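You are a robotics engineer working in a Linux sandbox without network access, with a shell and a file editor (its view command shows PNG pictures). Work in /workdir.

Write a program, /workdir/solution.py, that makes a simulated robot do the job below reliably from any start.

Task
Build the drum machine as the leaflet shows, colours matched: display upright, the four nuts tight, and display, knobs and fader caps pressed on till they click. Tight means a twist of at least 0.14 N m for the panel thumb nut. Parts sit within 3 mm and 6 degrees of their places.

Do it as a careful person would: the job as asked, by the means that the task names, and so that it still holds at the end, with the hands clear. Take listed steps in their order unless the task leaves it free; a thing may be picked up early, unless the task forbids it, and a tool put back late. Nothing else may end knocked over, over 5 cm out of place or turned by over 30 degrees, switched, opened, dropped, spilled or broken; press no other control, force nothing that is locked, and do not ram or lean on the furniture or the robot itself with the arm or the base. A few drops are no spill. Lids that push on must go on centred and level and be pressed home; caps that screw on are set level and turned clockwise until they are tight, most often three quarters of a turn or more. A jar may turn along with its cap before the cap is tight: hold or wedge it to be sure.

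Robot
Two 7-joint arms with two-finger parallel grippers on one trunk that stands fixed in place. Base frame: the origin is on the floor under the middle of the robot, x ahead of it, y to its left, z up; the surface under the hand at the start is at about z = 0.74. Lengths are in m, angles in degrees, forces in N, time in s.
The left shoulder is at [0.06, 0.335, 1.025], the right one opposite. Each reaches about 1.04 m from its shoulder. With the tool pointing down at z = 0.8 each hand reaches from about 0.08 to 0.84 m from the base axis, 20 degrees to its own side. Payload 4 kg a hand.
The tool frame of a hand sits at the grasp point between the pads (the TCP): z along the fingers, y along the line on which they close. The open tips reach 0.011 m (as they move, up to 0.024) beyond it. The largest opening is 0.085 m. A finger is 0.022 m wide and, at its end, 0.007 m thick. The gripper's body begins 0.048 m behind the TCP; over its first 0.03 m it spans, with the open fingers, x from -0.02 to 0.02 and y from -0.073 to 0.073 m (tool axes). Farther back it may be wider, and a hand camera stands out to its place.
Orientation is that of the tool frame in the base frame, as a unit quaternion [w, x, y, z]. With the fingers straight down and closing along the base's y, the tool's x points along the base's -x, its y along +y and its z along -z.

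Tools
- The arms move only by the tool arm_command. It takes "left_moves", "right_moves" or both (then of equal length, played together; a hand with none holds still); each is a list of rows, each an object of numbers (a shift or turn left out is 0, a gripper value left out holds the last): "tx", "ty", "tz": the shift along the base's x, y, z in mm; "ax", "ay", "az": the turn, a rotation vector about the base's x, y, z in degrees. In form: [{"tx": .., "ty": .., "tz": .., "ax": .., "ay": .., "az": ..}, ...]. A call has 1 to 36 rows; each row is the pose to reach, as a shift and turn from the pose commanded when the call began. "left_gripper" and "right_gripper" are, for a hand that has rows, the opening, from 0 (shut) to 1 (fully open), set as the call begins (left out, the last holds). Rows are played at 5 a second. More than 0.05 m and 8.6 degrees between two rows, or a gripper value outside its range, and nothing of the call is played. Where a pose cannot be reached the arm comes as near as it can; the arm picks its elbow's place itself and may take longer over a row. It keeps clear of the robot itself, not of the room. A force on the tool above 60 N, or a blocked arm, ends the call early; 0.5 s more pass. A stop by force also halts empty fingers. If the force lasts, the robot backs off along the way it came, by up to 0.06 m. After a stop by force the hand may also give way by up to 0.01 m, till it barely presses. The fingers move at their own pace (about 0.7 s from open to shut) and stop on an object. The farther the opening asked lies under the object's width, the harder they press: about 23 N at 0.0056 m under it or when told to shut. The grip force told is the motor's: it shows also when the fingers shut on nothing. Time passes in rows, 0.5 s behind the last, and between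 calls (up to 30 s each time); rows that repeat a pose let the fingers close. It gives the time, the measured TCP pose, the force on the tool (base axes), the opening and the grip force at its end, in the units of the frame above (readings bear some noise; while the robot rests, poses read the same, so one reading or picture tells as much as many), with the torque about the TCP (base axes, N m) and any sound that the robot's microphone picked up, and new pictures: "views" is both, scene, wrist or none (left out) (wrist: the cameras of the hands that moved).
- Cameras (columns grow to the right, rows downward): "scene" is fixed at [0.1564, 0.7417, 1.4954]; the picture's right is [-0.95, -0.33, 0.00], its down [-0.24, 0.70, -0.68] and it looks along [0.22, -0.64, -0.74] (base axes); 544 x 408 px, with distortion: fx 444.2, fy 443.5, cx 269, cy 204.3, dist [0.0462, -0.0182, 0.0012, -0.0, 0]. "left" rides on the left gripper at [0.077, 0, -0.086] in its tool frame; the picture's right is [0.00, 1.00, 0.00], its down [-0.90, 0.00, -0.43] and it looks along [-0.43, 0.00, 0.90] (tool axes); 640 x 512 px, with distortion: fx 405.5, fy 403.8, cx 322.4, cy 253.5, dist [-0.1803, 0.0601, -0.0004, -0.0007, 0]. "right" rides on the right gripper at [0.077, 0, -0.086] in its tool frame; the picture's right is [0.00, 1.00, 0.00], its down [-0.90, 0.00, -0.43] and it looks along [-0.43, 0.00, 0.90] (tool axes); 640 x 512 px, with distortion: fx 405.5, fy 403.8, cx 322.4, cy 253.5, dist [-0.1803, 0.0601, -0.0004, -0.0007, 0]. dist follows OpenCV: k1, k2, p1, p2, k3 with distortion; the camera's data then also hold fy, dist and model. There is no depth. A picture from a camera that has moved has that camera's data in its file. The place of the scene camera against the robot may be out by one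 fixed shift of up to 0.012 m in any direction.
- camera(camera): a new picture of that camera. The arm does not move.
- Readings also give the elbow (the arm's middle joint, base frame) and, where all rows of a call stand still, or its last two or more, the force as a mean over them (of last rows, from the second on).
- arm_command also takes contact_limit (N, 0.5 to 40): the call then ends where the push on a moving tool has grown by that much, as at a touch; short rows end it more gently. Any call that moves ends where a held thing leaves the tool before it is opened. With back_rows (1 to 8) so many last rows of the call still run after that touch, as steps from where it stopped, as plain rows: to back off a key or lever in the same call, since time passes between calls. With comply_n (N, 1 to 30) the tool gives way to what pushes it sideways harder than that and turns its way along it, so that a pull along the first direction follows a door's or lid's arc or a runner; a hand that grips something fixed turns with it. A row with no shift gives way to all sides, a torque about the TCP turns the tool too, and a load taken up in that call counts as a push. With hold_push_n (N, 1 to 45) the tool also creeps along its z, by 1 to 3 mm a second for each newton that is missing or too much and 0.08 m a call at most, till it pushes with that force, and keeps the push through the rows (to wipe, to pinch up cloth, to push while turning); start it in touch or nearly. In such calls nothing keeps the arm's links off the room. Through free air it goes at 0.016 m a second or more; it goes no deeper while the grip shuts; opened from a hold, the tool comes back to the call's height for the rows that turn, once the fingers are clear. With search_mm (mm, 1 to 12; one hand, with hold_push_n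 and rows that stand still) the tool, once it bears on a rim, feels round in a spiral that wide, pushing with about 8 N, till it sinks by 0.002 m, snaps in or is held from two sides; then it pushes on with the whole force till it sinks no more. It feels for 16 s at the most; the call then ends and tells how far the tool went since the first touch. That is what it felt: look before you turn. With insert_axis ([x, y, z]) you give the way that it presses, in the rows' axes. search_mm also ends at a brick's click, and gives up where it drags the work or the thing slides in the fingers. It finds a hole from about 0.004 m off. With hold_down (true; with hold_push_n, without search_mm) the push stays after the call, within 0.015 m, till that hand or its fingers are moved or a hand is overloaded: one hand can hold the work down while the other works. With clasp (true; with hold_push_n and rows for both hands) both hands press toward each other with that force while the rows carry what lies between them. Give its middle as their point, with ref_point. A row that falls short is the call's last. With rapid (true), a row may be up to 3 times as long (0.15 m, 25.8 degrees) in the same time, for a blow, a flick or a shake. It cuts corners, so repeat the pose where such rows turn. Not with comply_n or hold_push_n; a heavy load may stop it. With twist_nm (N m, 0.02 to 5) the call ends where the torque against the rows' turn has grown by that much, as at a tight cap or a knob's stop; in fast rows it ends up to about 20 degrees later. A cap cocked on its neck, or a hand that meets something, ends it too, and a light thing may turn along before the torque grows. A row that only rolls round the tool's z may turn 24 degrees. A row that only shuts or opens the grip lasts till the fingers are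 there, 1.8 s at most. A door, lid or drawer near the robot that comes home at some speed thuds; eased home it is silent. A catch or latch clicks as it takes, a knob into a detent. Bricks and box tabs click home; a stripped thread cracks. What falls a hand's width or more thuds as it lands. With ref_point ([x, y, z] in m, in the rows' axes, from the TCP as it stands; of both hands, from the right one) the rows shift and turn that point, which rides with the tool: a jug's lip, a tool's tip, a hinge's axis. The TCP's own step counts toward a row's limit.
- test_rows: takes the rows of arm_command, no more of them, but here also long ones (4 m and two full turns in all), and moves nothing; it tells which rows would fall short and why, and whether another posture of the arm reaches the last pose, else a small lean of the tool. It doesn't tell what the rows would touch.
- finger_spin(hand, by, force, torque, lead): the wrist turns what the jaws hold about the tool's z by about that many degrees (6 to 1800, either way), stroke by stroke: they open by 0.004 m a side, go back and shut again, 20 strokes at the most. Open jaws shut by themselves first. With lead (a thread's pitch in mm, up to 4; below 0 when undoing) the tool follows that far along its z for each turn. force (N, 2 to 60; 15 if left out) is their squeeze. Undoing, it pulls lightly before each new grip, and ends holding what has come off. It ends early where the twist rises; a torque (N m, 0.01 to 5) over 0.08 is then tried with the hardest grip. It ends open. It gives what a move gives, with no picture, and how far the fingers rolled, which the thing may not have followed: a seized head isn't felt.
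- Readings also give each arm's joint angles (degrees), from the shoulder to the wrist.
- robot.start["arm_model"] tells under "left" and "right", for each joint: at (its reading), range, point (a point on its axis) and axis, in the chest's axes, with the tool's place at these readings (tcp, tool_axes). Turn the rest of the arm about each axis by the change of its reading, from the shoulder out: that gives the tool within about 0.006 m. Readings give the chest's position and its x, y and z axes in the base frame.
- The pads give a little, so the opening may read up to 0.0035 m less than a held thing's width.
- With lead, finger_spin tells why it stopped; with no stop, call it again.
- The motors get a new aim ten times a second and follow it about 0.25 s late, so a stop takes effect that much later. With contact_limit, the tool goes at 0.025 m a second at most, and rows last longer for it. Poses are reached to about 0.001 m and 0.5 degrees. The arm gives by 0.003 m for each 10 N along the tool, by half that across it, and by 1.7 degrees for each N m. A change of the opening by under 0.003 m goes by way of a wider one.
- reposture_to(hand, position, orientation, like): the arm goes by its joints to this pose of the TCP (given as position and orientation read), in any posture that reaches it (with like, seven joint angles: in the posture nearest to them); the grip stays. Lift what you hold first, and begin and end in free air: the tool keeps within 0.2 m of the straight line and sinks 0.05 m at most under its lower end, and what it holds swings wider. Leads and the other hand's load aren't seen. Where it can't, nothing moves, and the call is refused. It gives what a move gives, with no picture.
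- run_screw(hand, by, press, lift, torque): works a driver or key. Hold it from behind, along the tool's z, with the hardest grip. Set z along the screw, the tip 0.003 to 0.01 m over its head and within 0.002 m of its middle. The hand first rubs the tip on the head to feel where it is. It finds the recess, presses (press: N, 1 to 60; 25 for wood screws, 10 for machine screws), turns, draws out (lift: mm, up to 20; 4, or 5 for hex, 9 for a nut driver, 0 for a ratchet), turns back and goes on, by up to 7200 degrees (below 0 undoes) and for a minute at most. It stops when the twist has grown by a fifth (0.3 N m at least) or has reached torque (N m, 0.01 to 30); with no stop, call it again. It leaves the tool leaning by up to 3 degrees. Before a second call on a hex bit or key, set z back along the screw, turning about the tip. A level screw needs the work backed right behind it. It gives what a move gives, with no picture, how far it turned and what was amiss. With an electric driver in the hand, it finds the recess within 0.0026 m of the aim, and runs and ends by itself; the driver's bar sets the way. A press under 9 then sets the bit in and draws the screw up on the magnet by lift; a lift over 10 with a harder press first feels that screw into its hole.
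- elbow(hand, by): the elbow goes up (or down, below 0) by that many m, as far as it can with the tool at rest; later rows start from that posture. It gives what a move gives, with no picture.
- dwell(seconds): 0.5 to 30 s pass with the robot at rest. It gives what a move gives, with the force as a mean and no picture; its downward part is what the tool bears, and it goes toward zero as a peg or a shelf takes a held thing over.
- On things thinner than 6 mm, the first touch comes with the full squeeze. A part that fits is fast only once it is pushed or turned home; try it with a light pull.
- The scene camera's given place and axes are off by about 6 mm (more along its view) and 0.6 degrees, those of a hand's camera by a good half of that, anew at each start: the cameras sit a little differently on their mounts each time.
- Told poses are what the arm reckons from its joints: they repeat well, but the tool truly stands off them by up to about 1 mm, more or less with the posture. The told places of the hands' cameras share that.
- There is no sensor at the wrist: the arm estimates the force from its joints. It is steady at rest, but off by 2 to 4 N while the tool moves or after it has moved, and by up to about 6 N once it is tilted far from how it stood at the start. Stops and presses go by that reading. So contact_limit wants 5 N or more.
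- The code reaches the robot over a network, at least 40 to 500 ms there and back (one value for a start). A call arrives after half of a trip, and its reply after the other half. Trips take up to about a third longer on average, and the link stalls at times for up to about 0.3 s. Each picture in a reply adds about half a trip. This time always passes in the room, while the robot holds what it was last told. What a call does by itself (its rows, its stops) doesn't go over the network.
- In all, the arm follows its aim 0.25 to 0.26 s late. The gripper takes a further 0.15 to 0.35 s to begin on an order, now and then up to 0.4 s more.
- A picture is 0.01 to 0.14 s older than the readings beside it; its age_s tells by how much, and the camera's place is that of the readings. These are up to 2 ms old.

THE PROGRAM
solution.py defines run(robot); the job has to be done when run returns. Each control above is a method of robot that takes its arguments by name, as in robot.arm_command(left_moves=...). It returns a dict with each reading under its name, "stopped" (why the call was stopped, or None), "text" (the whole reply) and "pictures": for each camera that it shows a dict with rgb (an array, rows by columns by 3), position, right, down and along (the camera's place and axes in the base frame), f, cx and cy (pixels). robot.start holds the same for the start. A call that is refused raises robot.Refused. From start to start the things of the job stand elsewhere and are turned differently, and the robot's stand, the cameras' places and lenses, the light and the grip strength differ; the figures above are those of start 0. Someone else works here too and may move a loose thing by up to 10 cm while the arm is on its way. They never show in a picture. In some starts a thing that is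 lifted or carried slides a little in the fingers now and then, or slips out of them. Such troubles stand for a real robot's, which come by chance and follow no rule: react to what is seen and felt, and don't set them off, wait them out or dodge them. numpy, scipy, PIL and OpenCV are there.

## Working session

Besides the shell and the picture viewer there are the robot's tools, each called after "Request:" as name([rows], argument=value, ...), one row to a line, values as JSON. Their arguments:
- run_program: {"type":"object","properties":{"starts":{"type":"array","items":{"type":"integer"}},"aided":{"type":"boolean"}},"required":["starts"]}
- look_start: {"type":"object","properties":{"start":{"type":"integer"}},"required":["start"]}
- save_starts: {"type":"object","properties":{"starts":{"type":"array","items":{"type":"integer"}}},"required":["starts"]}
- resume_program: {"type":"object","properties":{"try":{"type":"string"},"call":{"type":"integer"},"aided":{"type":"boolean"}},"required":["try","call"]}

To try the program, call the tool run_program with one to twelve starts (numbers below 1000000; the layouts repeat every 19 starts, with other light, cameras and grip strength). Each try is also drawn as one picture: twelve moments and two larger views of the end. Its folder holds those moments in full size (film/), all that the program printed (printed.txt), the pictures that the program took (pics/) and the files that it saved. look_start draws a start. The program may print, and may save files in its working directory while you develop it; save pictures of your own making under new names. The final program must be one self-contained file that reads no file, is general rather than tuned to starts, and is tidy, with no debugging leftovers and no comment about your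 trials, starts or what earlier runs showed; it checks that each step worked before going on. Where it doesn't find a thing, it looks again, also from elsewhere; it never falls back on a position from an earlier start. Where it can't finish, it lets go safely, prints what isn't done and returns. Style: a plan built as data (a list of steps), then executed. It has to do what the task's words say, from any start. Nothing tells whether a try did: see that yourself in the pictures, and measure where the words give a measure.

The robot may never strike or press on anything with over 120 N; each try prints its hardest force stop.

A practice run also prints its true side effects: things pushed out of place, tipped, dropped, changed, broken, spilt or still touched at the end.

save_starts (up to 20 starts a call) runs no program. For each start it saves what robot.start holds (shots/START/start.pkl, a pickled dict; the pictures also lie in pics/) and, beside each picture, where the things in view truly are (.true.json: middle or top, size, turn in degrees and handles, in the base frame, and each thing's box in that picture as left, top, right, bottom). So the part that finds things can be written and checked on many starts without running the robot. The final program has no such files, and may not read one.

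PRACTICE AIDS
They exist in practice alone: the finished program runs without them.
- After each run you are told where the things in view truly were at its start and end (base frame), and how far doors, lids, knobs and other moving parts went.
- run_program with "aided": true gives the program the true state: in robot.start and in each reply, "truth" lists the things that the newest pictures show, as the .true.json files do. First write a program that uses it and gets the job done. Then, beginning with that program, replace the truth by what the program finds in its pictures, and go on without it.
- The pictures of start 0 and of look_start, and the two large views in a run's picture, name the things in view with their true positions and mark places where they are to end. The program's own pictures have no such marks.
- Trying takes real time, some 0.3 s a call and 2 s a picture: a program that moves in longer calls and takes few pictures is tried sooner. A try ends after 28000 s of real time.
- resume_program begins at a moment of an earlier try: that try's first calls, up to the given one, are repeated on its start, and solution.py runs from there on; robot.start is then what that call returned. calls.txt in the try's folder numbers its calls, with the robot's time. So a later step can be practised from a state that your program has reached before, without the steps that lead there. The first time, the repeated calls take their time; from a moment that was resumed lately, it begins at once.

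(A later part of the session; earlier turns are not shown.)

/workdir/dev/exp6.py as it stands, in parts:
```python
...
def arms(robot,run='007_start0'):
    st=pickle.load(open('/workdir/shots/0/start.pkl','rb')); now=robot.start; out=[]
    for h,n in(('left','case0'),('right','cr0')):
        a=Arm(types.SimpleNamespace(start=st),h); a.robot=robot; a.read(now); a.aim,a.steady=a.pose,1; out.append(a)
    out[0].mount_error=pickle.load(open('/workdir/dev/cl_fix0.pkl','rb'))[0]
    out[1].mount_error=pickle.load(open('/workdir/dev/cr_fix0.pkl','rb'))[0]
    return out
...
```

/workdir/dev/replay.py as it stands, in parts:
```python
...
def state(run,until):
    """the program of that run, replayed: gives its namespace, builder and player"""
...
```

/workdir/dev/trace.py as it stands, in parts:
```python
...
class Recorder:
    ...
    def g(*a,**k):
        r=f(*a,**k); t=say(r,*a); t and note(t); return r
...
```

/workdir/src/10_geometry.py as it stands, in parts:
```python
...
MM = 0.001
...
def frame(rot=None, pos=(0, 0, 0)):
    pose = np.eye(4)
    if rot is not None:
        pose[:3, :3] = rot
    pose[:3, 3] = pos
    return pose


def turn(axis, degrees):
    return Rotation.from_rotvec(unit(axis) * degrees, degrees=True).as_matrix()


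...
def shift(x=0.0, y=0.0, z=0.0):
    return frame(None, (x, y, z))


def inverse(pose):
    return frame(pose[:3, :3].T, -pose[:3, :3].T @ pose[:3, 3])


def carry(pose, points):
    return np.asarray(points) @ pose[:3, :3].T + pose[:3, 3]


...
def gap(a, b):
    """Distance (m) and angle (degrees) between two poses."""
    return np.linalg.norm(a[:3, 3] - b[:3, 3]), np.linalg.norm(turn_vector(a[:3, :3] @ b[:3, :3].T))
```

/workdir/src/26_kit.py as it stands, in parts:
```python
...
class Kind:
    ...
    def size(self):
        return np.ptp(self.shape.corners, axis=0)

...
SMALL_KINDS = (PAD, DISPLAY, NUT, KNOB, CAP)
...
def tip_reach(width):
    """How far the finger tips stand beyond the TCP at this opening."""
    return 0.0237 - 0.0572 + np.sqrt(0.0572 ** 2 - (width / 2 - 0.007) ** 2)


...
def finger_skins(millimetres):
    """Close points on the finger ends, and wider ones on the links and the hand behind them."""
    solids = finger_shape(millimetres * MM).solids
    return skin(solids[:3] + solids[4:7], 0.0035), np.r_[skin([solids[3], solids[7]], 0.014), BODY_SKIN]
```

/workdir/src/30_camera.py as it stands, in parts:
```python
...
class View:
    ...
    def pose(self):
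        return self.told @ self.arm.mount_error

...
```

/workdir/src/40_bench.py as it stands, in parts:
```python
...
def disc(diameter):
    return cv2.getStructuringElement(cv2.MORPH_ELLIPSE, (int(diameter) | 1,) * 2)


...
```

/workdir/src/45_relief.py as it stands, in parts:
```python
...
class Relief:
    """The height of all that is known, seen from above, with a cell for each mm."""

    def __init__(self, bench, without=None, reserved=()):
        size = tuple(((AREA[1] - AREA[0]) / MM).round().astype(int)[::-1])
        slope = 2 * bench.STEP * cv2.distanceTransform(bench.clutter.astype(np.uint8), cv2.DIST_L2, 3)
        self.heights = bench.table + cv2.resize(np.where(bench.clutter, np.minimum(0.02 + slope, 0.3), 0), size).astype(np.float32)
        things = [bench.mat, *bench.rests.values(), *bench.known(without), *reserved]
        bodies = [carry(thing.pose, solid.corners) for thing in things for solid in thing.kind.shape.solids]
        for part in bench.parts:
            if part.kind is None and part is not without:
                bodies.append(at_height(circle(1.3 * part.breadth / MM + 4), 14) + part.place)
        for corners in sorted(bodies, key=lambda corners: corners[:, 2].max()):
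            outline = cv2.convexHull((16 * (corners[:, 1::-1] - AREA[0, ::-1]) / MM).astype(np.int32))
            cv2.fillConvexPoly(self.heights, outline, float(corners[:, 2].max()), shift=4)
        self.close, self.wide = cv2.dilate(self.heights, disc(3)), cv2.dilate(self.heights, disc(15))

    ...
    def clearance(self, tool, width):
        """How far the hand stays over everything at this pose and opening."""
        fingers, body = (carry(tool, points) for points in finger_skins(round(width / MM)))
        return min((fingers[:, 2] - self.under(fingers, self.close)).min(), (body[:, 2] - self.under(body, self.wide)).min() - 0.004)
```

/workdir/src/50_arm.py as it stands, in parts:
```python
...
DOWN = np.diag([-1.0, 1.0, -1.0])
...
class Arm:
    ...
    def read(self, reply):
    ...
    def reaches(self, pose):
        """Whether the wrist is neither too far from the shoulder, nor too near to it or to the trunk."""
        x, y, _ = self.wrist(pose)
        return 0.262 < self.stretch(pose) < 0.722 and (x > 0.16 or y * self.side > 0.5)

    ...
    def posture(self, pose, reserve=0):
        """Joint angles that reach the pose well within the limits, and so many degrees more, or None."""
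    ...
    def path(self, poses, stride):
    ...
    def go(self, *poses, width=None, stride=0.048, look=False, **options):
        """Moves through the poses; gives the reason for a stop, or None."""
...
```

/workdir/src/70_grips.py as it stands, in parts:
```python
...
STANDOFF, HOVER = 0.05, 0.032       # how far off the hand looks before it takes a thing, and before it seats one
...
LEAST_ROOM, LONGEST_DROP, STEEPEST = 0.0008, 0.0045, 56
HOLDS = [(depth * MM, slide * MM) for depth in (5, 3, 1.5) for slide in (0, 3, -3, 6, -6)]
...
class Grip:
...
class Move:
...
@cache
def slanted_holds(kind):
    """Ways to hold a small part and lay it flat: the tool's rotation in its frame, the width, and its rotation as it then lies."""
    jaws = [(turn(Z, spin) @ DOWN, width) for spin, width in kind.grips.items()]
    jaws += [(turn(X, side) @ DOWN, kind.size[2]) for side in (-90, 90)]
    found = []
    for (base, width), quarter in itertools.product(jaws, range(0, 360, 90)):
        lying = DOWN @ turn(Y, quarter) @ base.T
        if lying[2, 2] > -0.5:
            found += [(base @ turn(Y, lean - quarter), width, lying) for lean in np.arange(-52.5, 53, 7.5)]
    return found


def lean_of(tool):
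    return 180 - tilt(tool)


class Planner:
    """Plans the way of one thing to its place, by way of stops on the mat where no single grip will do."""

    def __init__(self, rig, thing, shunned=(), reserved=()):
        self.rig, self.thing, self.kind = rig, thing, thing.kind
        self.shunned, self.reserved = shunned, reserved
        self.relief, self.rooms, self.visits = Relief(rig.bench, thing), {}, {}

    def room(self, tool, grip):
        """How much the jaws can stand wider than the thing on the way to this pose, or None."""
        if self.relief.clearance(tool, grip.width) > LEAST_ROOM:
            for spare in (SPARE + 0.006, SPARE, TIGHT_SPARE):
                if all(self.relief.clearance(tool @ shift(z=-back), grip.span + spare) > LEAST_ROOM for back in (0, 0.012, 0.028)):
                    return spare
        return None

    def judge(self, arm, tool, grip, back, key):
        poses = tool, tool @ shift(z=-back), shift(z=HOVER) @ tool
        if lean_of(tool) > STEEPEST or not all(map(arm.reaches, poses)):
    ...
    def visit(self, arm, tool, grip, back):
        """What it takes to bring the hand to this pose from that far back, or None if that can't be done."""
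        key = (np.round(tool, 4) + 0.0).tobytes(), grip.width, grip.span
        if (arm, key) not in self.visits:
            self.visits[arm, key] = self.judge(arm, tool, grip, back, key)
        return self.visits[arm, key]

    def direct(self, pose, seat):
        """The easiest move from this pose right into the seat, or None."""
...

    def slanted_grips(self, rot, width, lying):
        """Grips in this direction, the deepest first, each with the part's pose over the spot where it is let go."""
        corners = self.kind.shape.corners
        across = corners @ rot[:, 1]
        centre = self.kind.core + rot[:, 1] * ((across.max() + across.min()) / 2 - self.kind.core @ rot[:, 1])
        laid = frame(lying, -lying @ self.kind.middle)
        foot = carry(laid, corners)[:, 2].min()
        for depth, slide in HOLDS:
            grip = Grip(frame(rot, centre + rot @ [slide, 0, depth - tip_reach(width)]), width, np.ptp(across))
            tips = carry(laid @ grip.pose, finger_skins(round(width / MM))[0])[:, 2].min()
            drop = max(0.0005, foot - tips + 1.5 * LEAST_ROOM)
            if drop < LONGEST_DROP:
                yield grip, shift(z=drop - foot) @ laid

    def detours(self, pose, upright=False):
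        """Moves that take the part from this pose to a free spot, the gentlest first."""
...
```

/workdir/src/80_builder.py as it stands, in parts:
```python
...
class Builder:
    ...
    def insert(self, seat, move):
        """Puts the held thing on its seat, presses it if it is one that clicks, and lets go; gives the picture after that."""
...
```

```bash
cd /workdir; cat > /tmp/t7.py <<'E'
import sys; sys.path.insert(0,'/workdir/dev')
from replay import *
np.set_printoptions(precision=2,suppress=True,linewidth=200)
m,b,p=state('020_start8',145)
pad=[q for q in b.bench.parts if q.kind is m.PAD and not q.fitted][0]; print(pad.pose)
P=m.Planner(b.rig,pad)
for rot,w,lying in m.slanted_holds(m.PAD):
    t=pad.pose[:3,:3]@rot
    if m.lean_of(t)<40 and abs(t[2,1])<.5 and lying[2,2]>.5:
        gs=list(P.slanted_grips(rot,w,lying))
        print('lean %.0f give %.0f roll %.2f'%(m.lean_of(t),m.lean_of(lying@rot),t[2,1]),len(gs),[(round(P.relief.clearance(pad.pose@g.pose,g.width)*1e3,1),round(P.relief.clearance(pad.pose@g.pose,g.span+.0045)*1e3,1)) for g,l in gs[:3]],[(a.reaches(pad.pose@gs[0][0].pose),a.posture(pad.pose@gs[0][0].pose,3) is not None) for a in b.rig.arms] if gs else '')
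print(P.spots)
print(len(list(P.detours(pad.pose,True))))
for n in range(0,1): print(b.rig.arms[0].limits.T, b.rig.arms[0].length)
E
python3 /tmp/t7.py | grep -v "no room" | head -70
```

```text
put the board in place: stopped in row 19 (left hand): the held thing left the tool; the commanded pose is now the measured one
put the front red pad in place: stopped in row 12 (right hand): the held thing left the tool; the commanded pose is now the measured one
[[ 0.82  0.01 -0.58  0.36]
 [-0.01  1.    0.    0.4 ]
 [ 0.58  0.    0.82  0.75]
 [ 0.    0.    0.    1.  ]]
lean 35 give 0 roll 0.00 15 [(np.float64(6.9), np.float64(8.2)), (np.float64(5.8), np.float64(6.4)), (np.float64(8.5), np.float64(9.1))] [(np.False_, False), (np.False_, False)]
lean 28 give 7 roll 0.00 15 [(np.float64(7.4), np.float64(8.1)), (np.float64(6.1), np.float64(7.2)), (np.float64(7.3), np.float64(8.0))] [(np.False_, False), (np.False_, False)]
lean 20 give 15 roll 0.00 15 [(np.float64(6.2), np.float64(6.9)), (np.float64(5.5), np.float64(6.2)), (np.float64(6.1), np.float64(6.8))] [(np.False_, False), (np.False_, False)]
lean 13 give 22 roll 0.00 15 [(np.float64(5.0), np.float64(5.7)), (np.float64(4.6), np.float64(5.4)), (np.float64(5.0), np.float64(5.7))] [(np.False_, False), (np.False_, False)]
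lean 5 give 30 roll 0.00 15 [(np.float64(3.9), np.float64(4.6)), (np.float64(6.4), np.float64(7.1)), (np.float64(3.9), np.float64(4.6))] [(np.True_, False), (np.False_, False)]
lean 2 give 37 roll 0.00 15 [(np.float64(2.8), np.float64(3.6)), (np.float64(5.3), np.float64(6.1)), (np.float64(2.7), np.float64(3.4))] [(np.True_, False), (np.False_, False)]
lean 10 give 45 roll 0.00 14 [(np.float64(1.7), np.float64(2.4)), (np.float64(4.3), np.float64(5.1)), (np.float64(1.2), np.float64(1.9))] [(np.True_, False), (np.False_, False)]
lean 17 give 52 roll 0.00 13 [(np.float64(0.7), np.float64(1.4)), (np.float64(3.5), np.float64(4.1)), (np.float64(-0.2), np.float64(0.5))] [(np.True_, False), (np.False_, False)]
lean 17 give 52 roll -0.00 13 [(np.float64(0.7), np.float64(1.4)), (np.float64(-0.2), np.float64(0.5)), (np.float64(3.5), np.float64(4.1))] [(np.True_, True), (np.False_, False)]
lean 10 give 45 roll -0.00 14 [(np.float64(1.7), np.float64(2.4)), (np.float64(1.2), np.float64(1.9)), (np.float64(4.3), np.float64(5.1))] [(np.True_, True), (np.False_, False)]
lean 2 give 37 roll -0.00 15 [(np.float64(2.8), np.float64(3.6)), (np.float64(2.7), np.float64(3.4)), (np.float64(5.3), np.float64(6.1))] [(np.True_, True), (np.False_, False)]
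lean 5 give 30 roll -0.00 15 [(np.float64(3.9), np.float64(4.6)), (np.float64(3.9), np.float64(4.6)), (np.float64(6.4), np.float64(7.1))] [(np.True_, True), (np.False_, False)]
lean 13 give 22 roll -0.00 15 [(np.float64(5.0), np.float64(5.7)), (np.float64(5.0), np.float64(5.7)), (np.float64(4.6), np.float64(5.4))] [(np.False_, False), (np.False_, False)]
lean 20 give 15 roll -0.00 15 [(np.float64(6.2), np.float64(6.9)), (np.float64(6.1), np.float64(6.8)), (np.float64(5.5), np.float64(6.2))] [(np.False_, False), (np.False_, False)]
lean 28 give 7 roll -0.00 15 [(np.float64(7.4), np.float64(8.1)), (np.float64(7.3), np.float64(8.0)), (np.float64(6.1), np.float64(7.2))] [(np.False_, False), (np.False_, False)]
lean 35 give 0 roll -0.00 15 [(np.float64(6.9), np.float64(8.2)), (np.float64(8.5), np.float64(9.1)), (np.float64(5.8), np.float64(6.4))] [(np.False_, False), (np.False_, False)]
[array([0.46, 0.09, 0.75]), array([0.46, 0.23, 0.75]), array([0.4 , 0.13, 0.75]), array([0.41, 0.28, 0.75]), array([ 0.41, -0.04,  0.75]), array([0.48, 0.3 , 0.75])]
17
[[-175. -126. -175.    2. -175. -117. -175.]
 [ 175.  126.  175.  145.  175.  117.  175.]] 0.309500468497297
```

```bash
cd /workdir; cat > /tmp/t8.py <<'E'
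import sys; sys.path.insert(0,'/workdir/dev')
from replay import *
np.set_printoptions(precision=1,suppress=True,linewidth=200)
m,b,p=state('020_start10',245); R=p.R
out=[]
for n,(name,k) in p.sent.items():
    if name!='arm_command': continue
    h='left' if 'left_moves' in k else 'right'; rows=k[h+'_moves']; dj=np.array(R.all[n][h+'_joint angles'])-R.all[n-1][h+'_joint angles']
    dt=R.all[n]['time']-R.all[n-1]['time']
    if max(abs(r['tx'])+abs(r['ty'])+abs(r['tz']) for r in rows)<3: out.append((n,len(rows),round(dj[6]),round(dt,1),round(dt-.2*len(rows),1),'views' in k, h+'_gripper' in k))
for o in out[:40]: print(o)
print(R.all[237]['text'])
E
python3 /tmp/t8.py
```

```text
bring the case within reach: the case is still too far away
put the board in place: the board is not in its place
(2, 1, 0, 0.9, 0.7, False, False)
(24, 8, -95, 3.0, 1.4, True, False)
(26, 8, 63, 2.5, 0.9, True, False)
(28, 8, -88, 2.8, 1.2, True, False)
(31, 1, 0, 1.5, 1.3, False, True)
(35, 1, 0, 1.2, 1.0, False, True)
(39, 1, 0, 1.4, 1.2, False, True)
(43, 1, 0, 1.2, 1.0, False, True)
(47, 1, 0, 1.3, 1.1, False, True)
(49, 1, 0, 1.7, 1.5, False, True)
(52, 13, -85, 3.4, 0.8, True, False)
(53, 13, -86, 3.4, 0.8, True, False)
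(56, 1, 0, 1.5, 1.3, False, True)
(60, 1, 0, 1.2, 1.0, False, True)
(64, 1, 0, 1.5, 1.3, False, True)
(66, 1, 0, 2.0, 1.8, False, True)
(69, 13, -84, 3.4, 0.8, True, False)
(70, 13, -85, 3.3, 0.7, True, False)
(72, 13, 77, 3.4, 0.8, True, False)
(73, 12, 67, 3.2, 0.8, True, False)
(74, 7, 44, 2.2, 0.8, True, False)
(76, 7, -65, 2.4, 1.0, True, False)
(77, 13, -84, 3.4, 0.8, True, False)
(80, 1, 0, 1.8, 1.6, False, True)
(86, 8, 2, 10.5, 8.9, False, False)
(87, 1, 0, 1.9, 1.7, False, True)
(90, 13, 85, 3.4, 0.8, True, False)
(91, 7, 66, 2.3, 0.9, True, False)
(93, 13, -84, 3.4, 0.8, True, False)
(94, 7, -65, 2.3, 0.9, True, False)
(96, 17, 98, 4.2, 0.8, True, False)
(99, 1, 0, 1.5, 1.3, False, True)
(104, 8, 0, 3.7, 2.1, False, False)
(105, 1, 0, 1.3, 1.1, False, True)
(108, 17, -96, 4.2, 0.8, True, False)
(111, 1, 0, 1.2, 1.0, False, True)
(116, 8, 0, 2.9, 1.3, False, False)
(117, 1, 0, 1.3, 1.1, False, True)
(120, 17, -95, 4.2, 0.8, True, False)
(123, 1, 0, 1.5, 1.3, False, True)
time: 799.0
left_position: [0.6936, 0.1077, 0.806]
left_orientation: [0.002, 0.115, 0.993, -0.004]
left_contact_force: [-0.3, -1.3, 1.1]
left_mean force: [-0.54, -1.65, 1.02]
left_ft_torque: [0.23, -0.05, -0.11]
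left_grip_width: 0.0284
left_finger_force: 0.0
left_joint angles: [9.1, 65.8, -30.9, 46.2, 28.8, 73.2, 161.5]
left_elbow: [0.4388, 0.276, 1.2]
right_position: [0.3002, -0.5799, 1.0299]
right_orientation: [0.001, 0.925, -0.381, 0.001]
right_contact_force: [0.6, 0.8, 0.0]
right_mean force: [0.5, 0.72, -0.01]
right_ft_torque: [-0.25, 0.12, 0.13]
right_grip_width: 0.0851
right_finger_force: 0.2
right_joint angles: [9.1, 10.2, 65.5, 104.0, -9.7, 71.8, 14.3]
right_elbow: [0.1409, -0.3262, 1.4379]
chest position: [-0.0001, -0.0002, 1.0248]
chest axes: [[1.0, 0.0, 0.0], [0.0, 1.0, 0.0], [0.0, 0.0, 1.0]]
fingers rolled: 900.0
strokes: 6
```

```bash
cd /workdir; tail -32 runs/020_start0/log.txt | cut -c1-170; cat > /tmp/t9.py <<'E'
import sys; sys.path.insert(0,'/workdir/dev')
from replay import *
np.set_printoptions(precision=1,suppress=True,linewidth=200)
m,b,p=state('020_start0',330); R=p.R
for n in list(range(314,330)):
    name,k=p.sent[n]; h='left' if 'left_moves' in k else 'right'; r=k[h+'_moves'][-1]
    print(n,h,len(k[h+'_moves']),np.array([r['tx'],r['ty'],r['tz']]),{a:x for a,x in k.items() if 'moves' not in a},np.array(R.all[n][h+'_position'])*1e3,R.all[n][h+'_contact_force'],R.all[n]['stopped'])
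print(R.all[204]['text'][-400:]); print(R.all[202]['stopped'])
E
python3 /tmp/t9.py
```

```text
[1671 #307] STEP put the red knob in place
[1680 #309]     seen 2v at [344, -54, 758]: 1.96 e0.78 red knob [344, -55, 758] t0 | 1.65 e0.84 red knob [344, -55, 757] t180
[1680 #309]   plan red knob [344, -55, 758] t0: left seat cost0.0 w0.018/0.026 lean0
[1684 #310]     sight_loose s0.77 [-0.0, 0.2, 0.0] hd-2.3 t0.0
[1689 #312]     grasped w0.0176
[1694 #314]     in_hand s0.52 [-2.3, -0.5, 0.0] hd0.0 t3.3
[1694 #314]     in_hand s0.32 [-3.6, -0.9, -1.5] hd0.0 t6.9
[1694 #314]     sight_deck s0.81 [-0.3, 0.2, 0.1] hd0.0 t0.0
[1697 #315]     arm_comma left {'contact_limit': 9} [577.8, 115.0, 817.0] F [-0.1, 0.9, -0.7] w 0.0173 ["stopped in row 11 (left hand): the force on the tool changed by a
[1699 #316]     lowered True [1.9, 0.1, 2.1] hd-0.1 t0.5 F[-4.0, -0.6, 3.5]
[1701 #317]     arm_comma left {'hold_push_n': 13} [577.3, 115.3, 806.4] F [-5.8, 0.2, 12.9] w 0.0173 []
[1718 #318]     arm_comma left {'hold_push_n': 13, 'search_mm': 2} [577.4, 115.1, 806.0] F [-6.0, 2.7, 8.4] w 0.0173 ['the left tool went since the first touch: [0.0002, 
[1722 #320]     check s0.64 [0.8, -0.3, 1.3] hd5.4 t0.0
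[1725 #321]     sight_deck s0.85 [0.2, 0.5, 0.3] hd-0.0 t0.0
[1736 #324]     arm_comma left {'hold_push_n': 22} [575.9, 114.7, 820.4] F [-9.0, 2.9, 22.5] w 0.0 ['heard: snap']
[1737 #325] !! SETBACK the arm fell short
[1740 #326]     sight_deck s0.88 [0.5, -0.2, -0.6] hd-0.0 t0.0
[1748 #329]     arm_comma left {'hold_push_n': 22} [576.1, 114.2, 820.3] F [-7.2, 2.2, 21.2] w 0.0 []
[1750 #330] !! SETBACK the arm fell short
[1753 #331]     sight_deck s0.88 [-0.1, -0.4, -0.1] hd-0.0 t0.0
[1761 #334]     arm_comma left {'hold_push_n': 22} [576.0, 114.3, 820.5] F [-7.8, 4.5, 22.4] w 0.0 []
[1762 #335] !! SETBACK the arm fell short
[1766 #336]     sight_deck s0.87 [-0.1, 0.3, 0.0] hd-0.0 t0.0
[1774 #339]     arm_comma left {'hold_push_n': 22} [576.5, 114.5, 820.3] F [-8.6, 3.1, 22.2] w 0.0 []
[1775 #340] !! SETBACK the arm fell short
[1778 #341]     sight_deck s0.87 [0.3, 0.0, -0.1] hd0.0 t0.0
[1787 #344]     arm_comma left {'hold_push_n': 22} [576.6, 114.5, 820.3] F [-8.8, 3.4, 22.8] w 0.0 []
[1788 #345] !! SETBACK the arm fell short
[1791 #346]     sight_deck s0.87 [-0.1, 0.2, -0.0] hd-0.0 t0.0
[1799 #349]     arm_comma left {'hold_push_n': 22} [576.9, 114.3, 820.4] F [-8.7, 4.7, 21.7] w 0.0 []
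[1800 #350] !! SETBACK the arm fell short
[1806 #351] END cpu 35
put the rear red pad in place: the pad is not in its place
put the rear yellow pad in place: the pad has slipped in the fingers
secure the front right nut: the nut does not get tight
secure the rear right nut: the nut does not get tight
secure the red knob: the arm fell short
314 left 16 [231.4 169.4  46.2] {'views': 'wrist'} [575.6 114.  839.2] [-1.2, 1.2, 0.3] None
315 left 11 [  2.4   1.  -31.4] {'contact_limit': 9} [577.8 115.  817. ] [-0.1, 0.9, -0.7] stopped in row 11 (left hand): the force on the tool changed by as much as was asked; the commanded pose now lies on the row's line, as far along as the tool got
316 left 3 [ 0.2  0.6 -9.3] {'contact_limit': 9} [577.8 115.1 809.3] [-4.0, -0.6, 3.5] None
317 left 8 [0. 0. 0.] {'hold_push_n': 13} [577.3 115.3 806.4] [-5.8, 0.2, 12.9] None
318 left 8 [0. 0. 0.] {'hold_push_n': 13, 'search_mm': 2} [577.4 115.1 806. ] [-6.0, 2.7, 8.4] None
319 left 1 [0. 0. 0.] {'left_gripper': 0.2647058823529411} [577.3 115.2 806.2] [-1.2, -0.1, 0.4] None
320 left 5 [ 0.1 -0.6 50. ] {'views': 'wrist'} [578.3 112.7 852.3] [-0.5, -1.2, -0.1] None
321 left 10 [-2.6  2.3  4.9] {'left_gripper': 0.30588235294117644, 'views': 'wrist'} [576.2 114.6 857.2] [-1.7, -1.6, 0.6] None
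322 left 20 [  0.3   0.1 -12. ] {'left_gripper': 0.0, 'views': 'wrist'} [576.2 114.8 844.9] [-1.2, 0.4, 0.1] None
323 left 8 [  0.    0.  -23.4] {'contact_limit': 9} [575.6 115.  822.1] [-1.7, -1.5, 1.2] None
324 left 8 [0. 0. 0.] {'hold_push_n': 22} [575.9 114.7 820.4] [-9.0, 2.9, 22.5] None
325 left 2 [ 0.  0. 50.] {} [576.4 115.1 857.7] [-1.5, -0.6, -0.1] None
326 left 9 [-0.2 -0.2 -0.2] {'left_gripper': 0.30588235294117644, 'views': 'wrist'} [576.4 114.4 857.7] [0.2, -1.9, -0.1] None
327 left 9 [ -0.3  -0.  -13.1] {'left_gripper': 0.0, 'views': 'wrist'} [575.2 114.6 844.8] [-0.6, 0.7, 0.0] None
328 left 8 [  0.4  -0.1 -23.6] {'contact_limit': 9} [575.9 114.4 821. ] [-0.6, 0.3, -0.1] None
329 left 8 [0. 0. 0.] {'hold_push_n': 22} [576.1 114.2 820.3] [-7.2, 2.2, 21.2] None
ht_grip_width: 0.0853
right_finger_force: 0.0
right_joint angles: [-83.6, 10.4, -43.8, 101.3, 7.6, 71.3, -7.0]
right_elbow: [0.0611, -0.402, 1.439]
left joints allow a turn about the tool's z of: [260.0, -170.0]
the left tool went since the first touch: [-0.0023, 0.001, -0.0002]
chest position: [-0.0001, -0.0002, 1.0248]
chest axes: [[1.0, 0.0, 0.0001], [0.0, 1.0, 0.0001], [-0.0001, -0.0001, 1.0]]
stopped in row 9 (left hand): the force on the tool changed by as much as was asked; the commanded pose now lies on the row's line, as far along as the tool got
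```

```bash
cd /workdir; cp -r src dev/src_v020
python3 - <<'E'
s=open('src/70_grips.py').read()
a=s.index('@cache\ndef slanted_holds'); b=s.index('def lean_of')
s=s[:a]+'''@cache
def slanted_holds(kind, upward):
    """Ways to hold a small part and lay it flat, with its z up (1), level (0) or down (-1).

    Each is the tool's rotation in the part's frame, the width between the jaws, and the part's rotation as it then lies.
    """
    jaws = [(turn(Z, spin) @ DOWN, width) for spin, width in kind.grips.items()]
    jaws += [(turn(X, side) @ DOWN, kind.size[2]) for side in (-90, 90)]
    found = []
    for (base, width), quarter in itertools.product(jaws, range(0, 360, 90)):
        lying = DOWN @ turn(Y, quarter) @ base.T
        if round(lying[2, 2]) == upward:
            found += [(base @ turn(Y, lean - quarter), width, lying) for lean in np.arange(-52.5, 46, 7.5)]
    return found


def slanted_grips(kind, rot, width, lying):
    """Grips in this direction, the deepest first, each with the part's pose over the spot where it is let go."""
    corners = kind.shape.corners
    across = corners @ rot[:, 1]
    centre = kind.core + rot[:, 1] * ((across.max() + across.min()) / 2 - kind.core @ rot[:, 1])
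    flange = kind.shape.points[np.abs((kind.shape.points - centre) @ rot[:, 1]) > width / 2 + 0.0015]
    laid = frame(lying, -lying @ kind.middle)
    foot = carry(laid, corners)[:, 2].min()
    for depth, slide in HOLDS:
        grip = Grip(frame(rot, centre + rot @ [slide, 0, depth - tip_reach(width)]), width, np.ptp(across))
        x, _, z = carry(inverse(grip.pose), flange).T
        tips = carry(laid @ grip.pose, finger_skins(round(width / MM))[0])[:, 2].min()
        drop = max(0.0005, foot - tips + 1.5 * LEAST_ROOM)
        if drop < LONGEST_DROP and not ((np.abs(x) < 0.011) & (z < tip_reach(width) + 0.0008)).any():
            yield grip, shift(z=drop - foot) @ laid


'''+s[b:]
s=s.replace('''    """Plans the way of one thing to its place, by way of stops on the mat where no single grip will do."""

    def __init__(self, rig, thing, shunned=(), reserved=()):
        self.rig, self.thing, self.kind = rig, thing, thing.kind
        self.shunned, self.reserved = shunned, reserved
        self.relief, self.rooms, self.visits = Relief(rig.bench, thing), {}, {}
''','''    """Plans the way of one thing to its place, by way of stops on the mat where no single grip will do.

    It avoids the tool poses in `shunned`, and makes no stop on the things in `reserved`. A bold one leaves no room to spare.
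    """

    def __init__(self, rig, thing, shunned=(), reserved=(), bold=False):
        self.rig, self.thing, self.kind = rig, thing, thing.kind
        self.shunned, self.reserved, self.least = shunned, reserved, 0.0 if bold else LEAST_ROOM
        self.relief, self.rooms, self.visits = Relief(rig.bench, thing, bold=bold), {}, {}
''')
s=s.replace("grip.width) > LEAST_ROOM:","grip.width) > self.least:").replace("grip.span + spare) > LEAST_ROOM for","grip.span + spare) > self.least for")
a=s.index('    def slanted_grips(self')
s=s[:a]+'''    def takes(self, pose, hold):
        """The deepest grip of this hold for which there is room, the part's pose as it is let go, and the hands that can."""
        for grip, laid in slanted_grips(self.kind, *hold):
            tool = pose @ grip.pose
            if not any(arm.reaches(tool) for arm in self.rig.arms):
                break
            visits = [(arm, self.visit(arm, tool, grip, STANDOFF)) for arm in self.rig.arms]
            found = [(arm, grip, visit, laid) for arm, visit in visits if visit]
            if found:
                return found
        return []

    def detours(self, pose, upward):
        """Hold by hold, the gentlest first, and spot by spot: the moves that lay the part there, the easiest first."""
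        def hardship(hold):
            rot, _, lying = hold
            taken = pose[:3, :3] @ rot
            if lean_of(taken) > STEEPEST or abs(taken[2, 1]) > 0.5:
                return np.inf
            spoilt = sum(gap(frame(taken, pose[:3, 3]), other)[1] < 25 for other in failed)
            return max(lean_of(taken), lean_of(lying @ rot)) / 30 + 4 * abs(taken[2, 1]) + 0.5 * abs(rot[2, 1]) + spoilt

        failed = [other for other in self.shunned if gap(other, pose)[0] < 0.04]
        holds = [(hardship(hold), hold) for hold in slanted_holds(self.kind, upward)]
        for _, hold in sorted((pair for pair in holds if pair[0] < np.inf), key=lambda pair: pair[0]):
            takes = self.takes(pose, hold)
            for spot in self.spots if takes else ():
                moves = []
                for (arm, grip, take, laid), yaw in itertools.product(takes, range(0, 360, 30)):
                    goal = frame(turn(Z, yaw), spot) @ laid
                    moves.append(Move(self.thing, arm, grip, take, self.visit(arm, goal @ grip.pose, grip, STANDOFF), goal, False))
                if any(move.give for move in moves):
                    yield sorted((move for move in moves if move.give), key=lambda move: move.cost)

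    def righting(self, pose, seat):
        """A move that stands the part upright, at a spot from which it can go right into the seat; or None."""
        choices = itertools.islice(self.detours(pose, 1), 12)
        return next((moves[0] for moves in choices if self.direct(moves[0].goal, seat)), None)

    def tipping(self, pose, seat):
        """A move that lays the part on its side, turned so that it is easy to stand upright from there; or None."""
        for moves in itertools.islice(self.detours(pose, 0), 8):
            pairs = [(move, self.righting(move.goal, seat)) for move in moves]
            if any(second for _, second in pairs):
                return min((pair for pair in pairs if pair[1]), key=lambda pair: pair[0].cost + 2 * pair[1].cost)[0]
        return None

    def removal(self):
        """A move that takes the part to a free spot, as nearly as it lies as may be; or None."""
        pose = self.thing.pose
        ways = sorted((1, 0, -1), key=lambda upward: abs(upward - pose[2, 2]))
        return next((moves[0] for upward in ways for moves in self.detours(pose, upward)), None)

    def can_seat(self, seat):
        """Whether there is room at the seat for a hand with the thing."""
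        return self.direct(seat @ shift(z=self.kind.rest), seat) is not None

    def next_move(self, seat):
        """The first move of the way to the seat with the fewest stops, or None."""
        pose = self.thing.pose
        move = self.direct(pose, seat)
        if move is None and self.kind in SMALL_KINDS and self.can_seat(seat):
            return self.righting(pose, seat) or self.tipping(pose, seat) or self.removal()
        return move
'''
open('src/70_grips.py','w').write(s)
s=open('src/45_relief.py').read()
s=s.replace("def __init__(self, bench, without=None, reserved=()):","def __init__(self, bench, without=None, reserved=(), bold=False):")
s=s.replace("self.close, self.wide = cv2.dilate(self.heights, disc(3)), cv2.dilate(self.heights, disc(15))","self.close = (cv2.erode if bold else cv2.dilate)(self.heights, disc(3))\n        self.wide = cv2.dilate(self.heights, disc(7 if bold else 15))")
open('src/45_relief.py','w').write(s)
E
cat > /tmp/t10.py <<'E'
import sys; sys.path.insert(0,'/workdir/dev')
from dk import *
for lean in (-52.5,-45,-37.5,37.5,45,52.5):
    T=frame(DOWN@turn(Y,lean)); T=shift(*-carry(T,[0,0,.020]))@T
    print(lean, round(carry(T,finger_skins(19)[1])[:,2].min()*1e3,1))
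E
python3 /tmp/t10.py
```

```text
-52.5 -16.1
-45 2.1
-37.5 18.7
37.5 18.7
45 14.4
52.5 9.8
```

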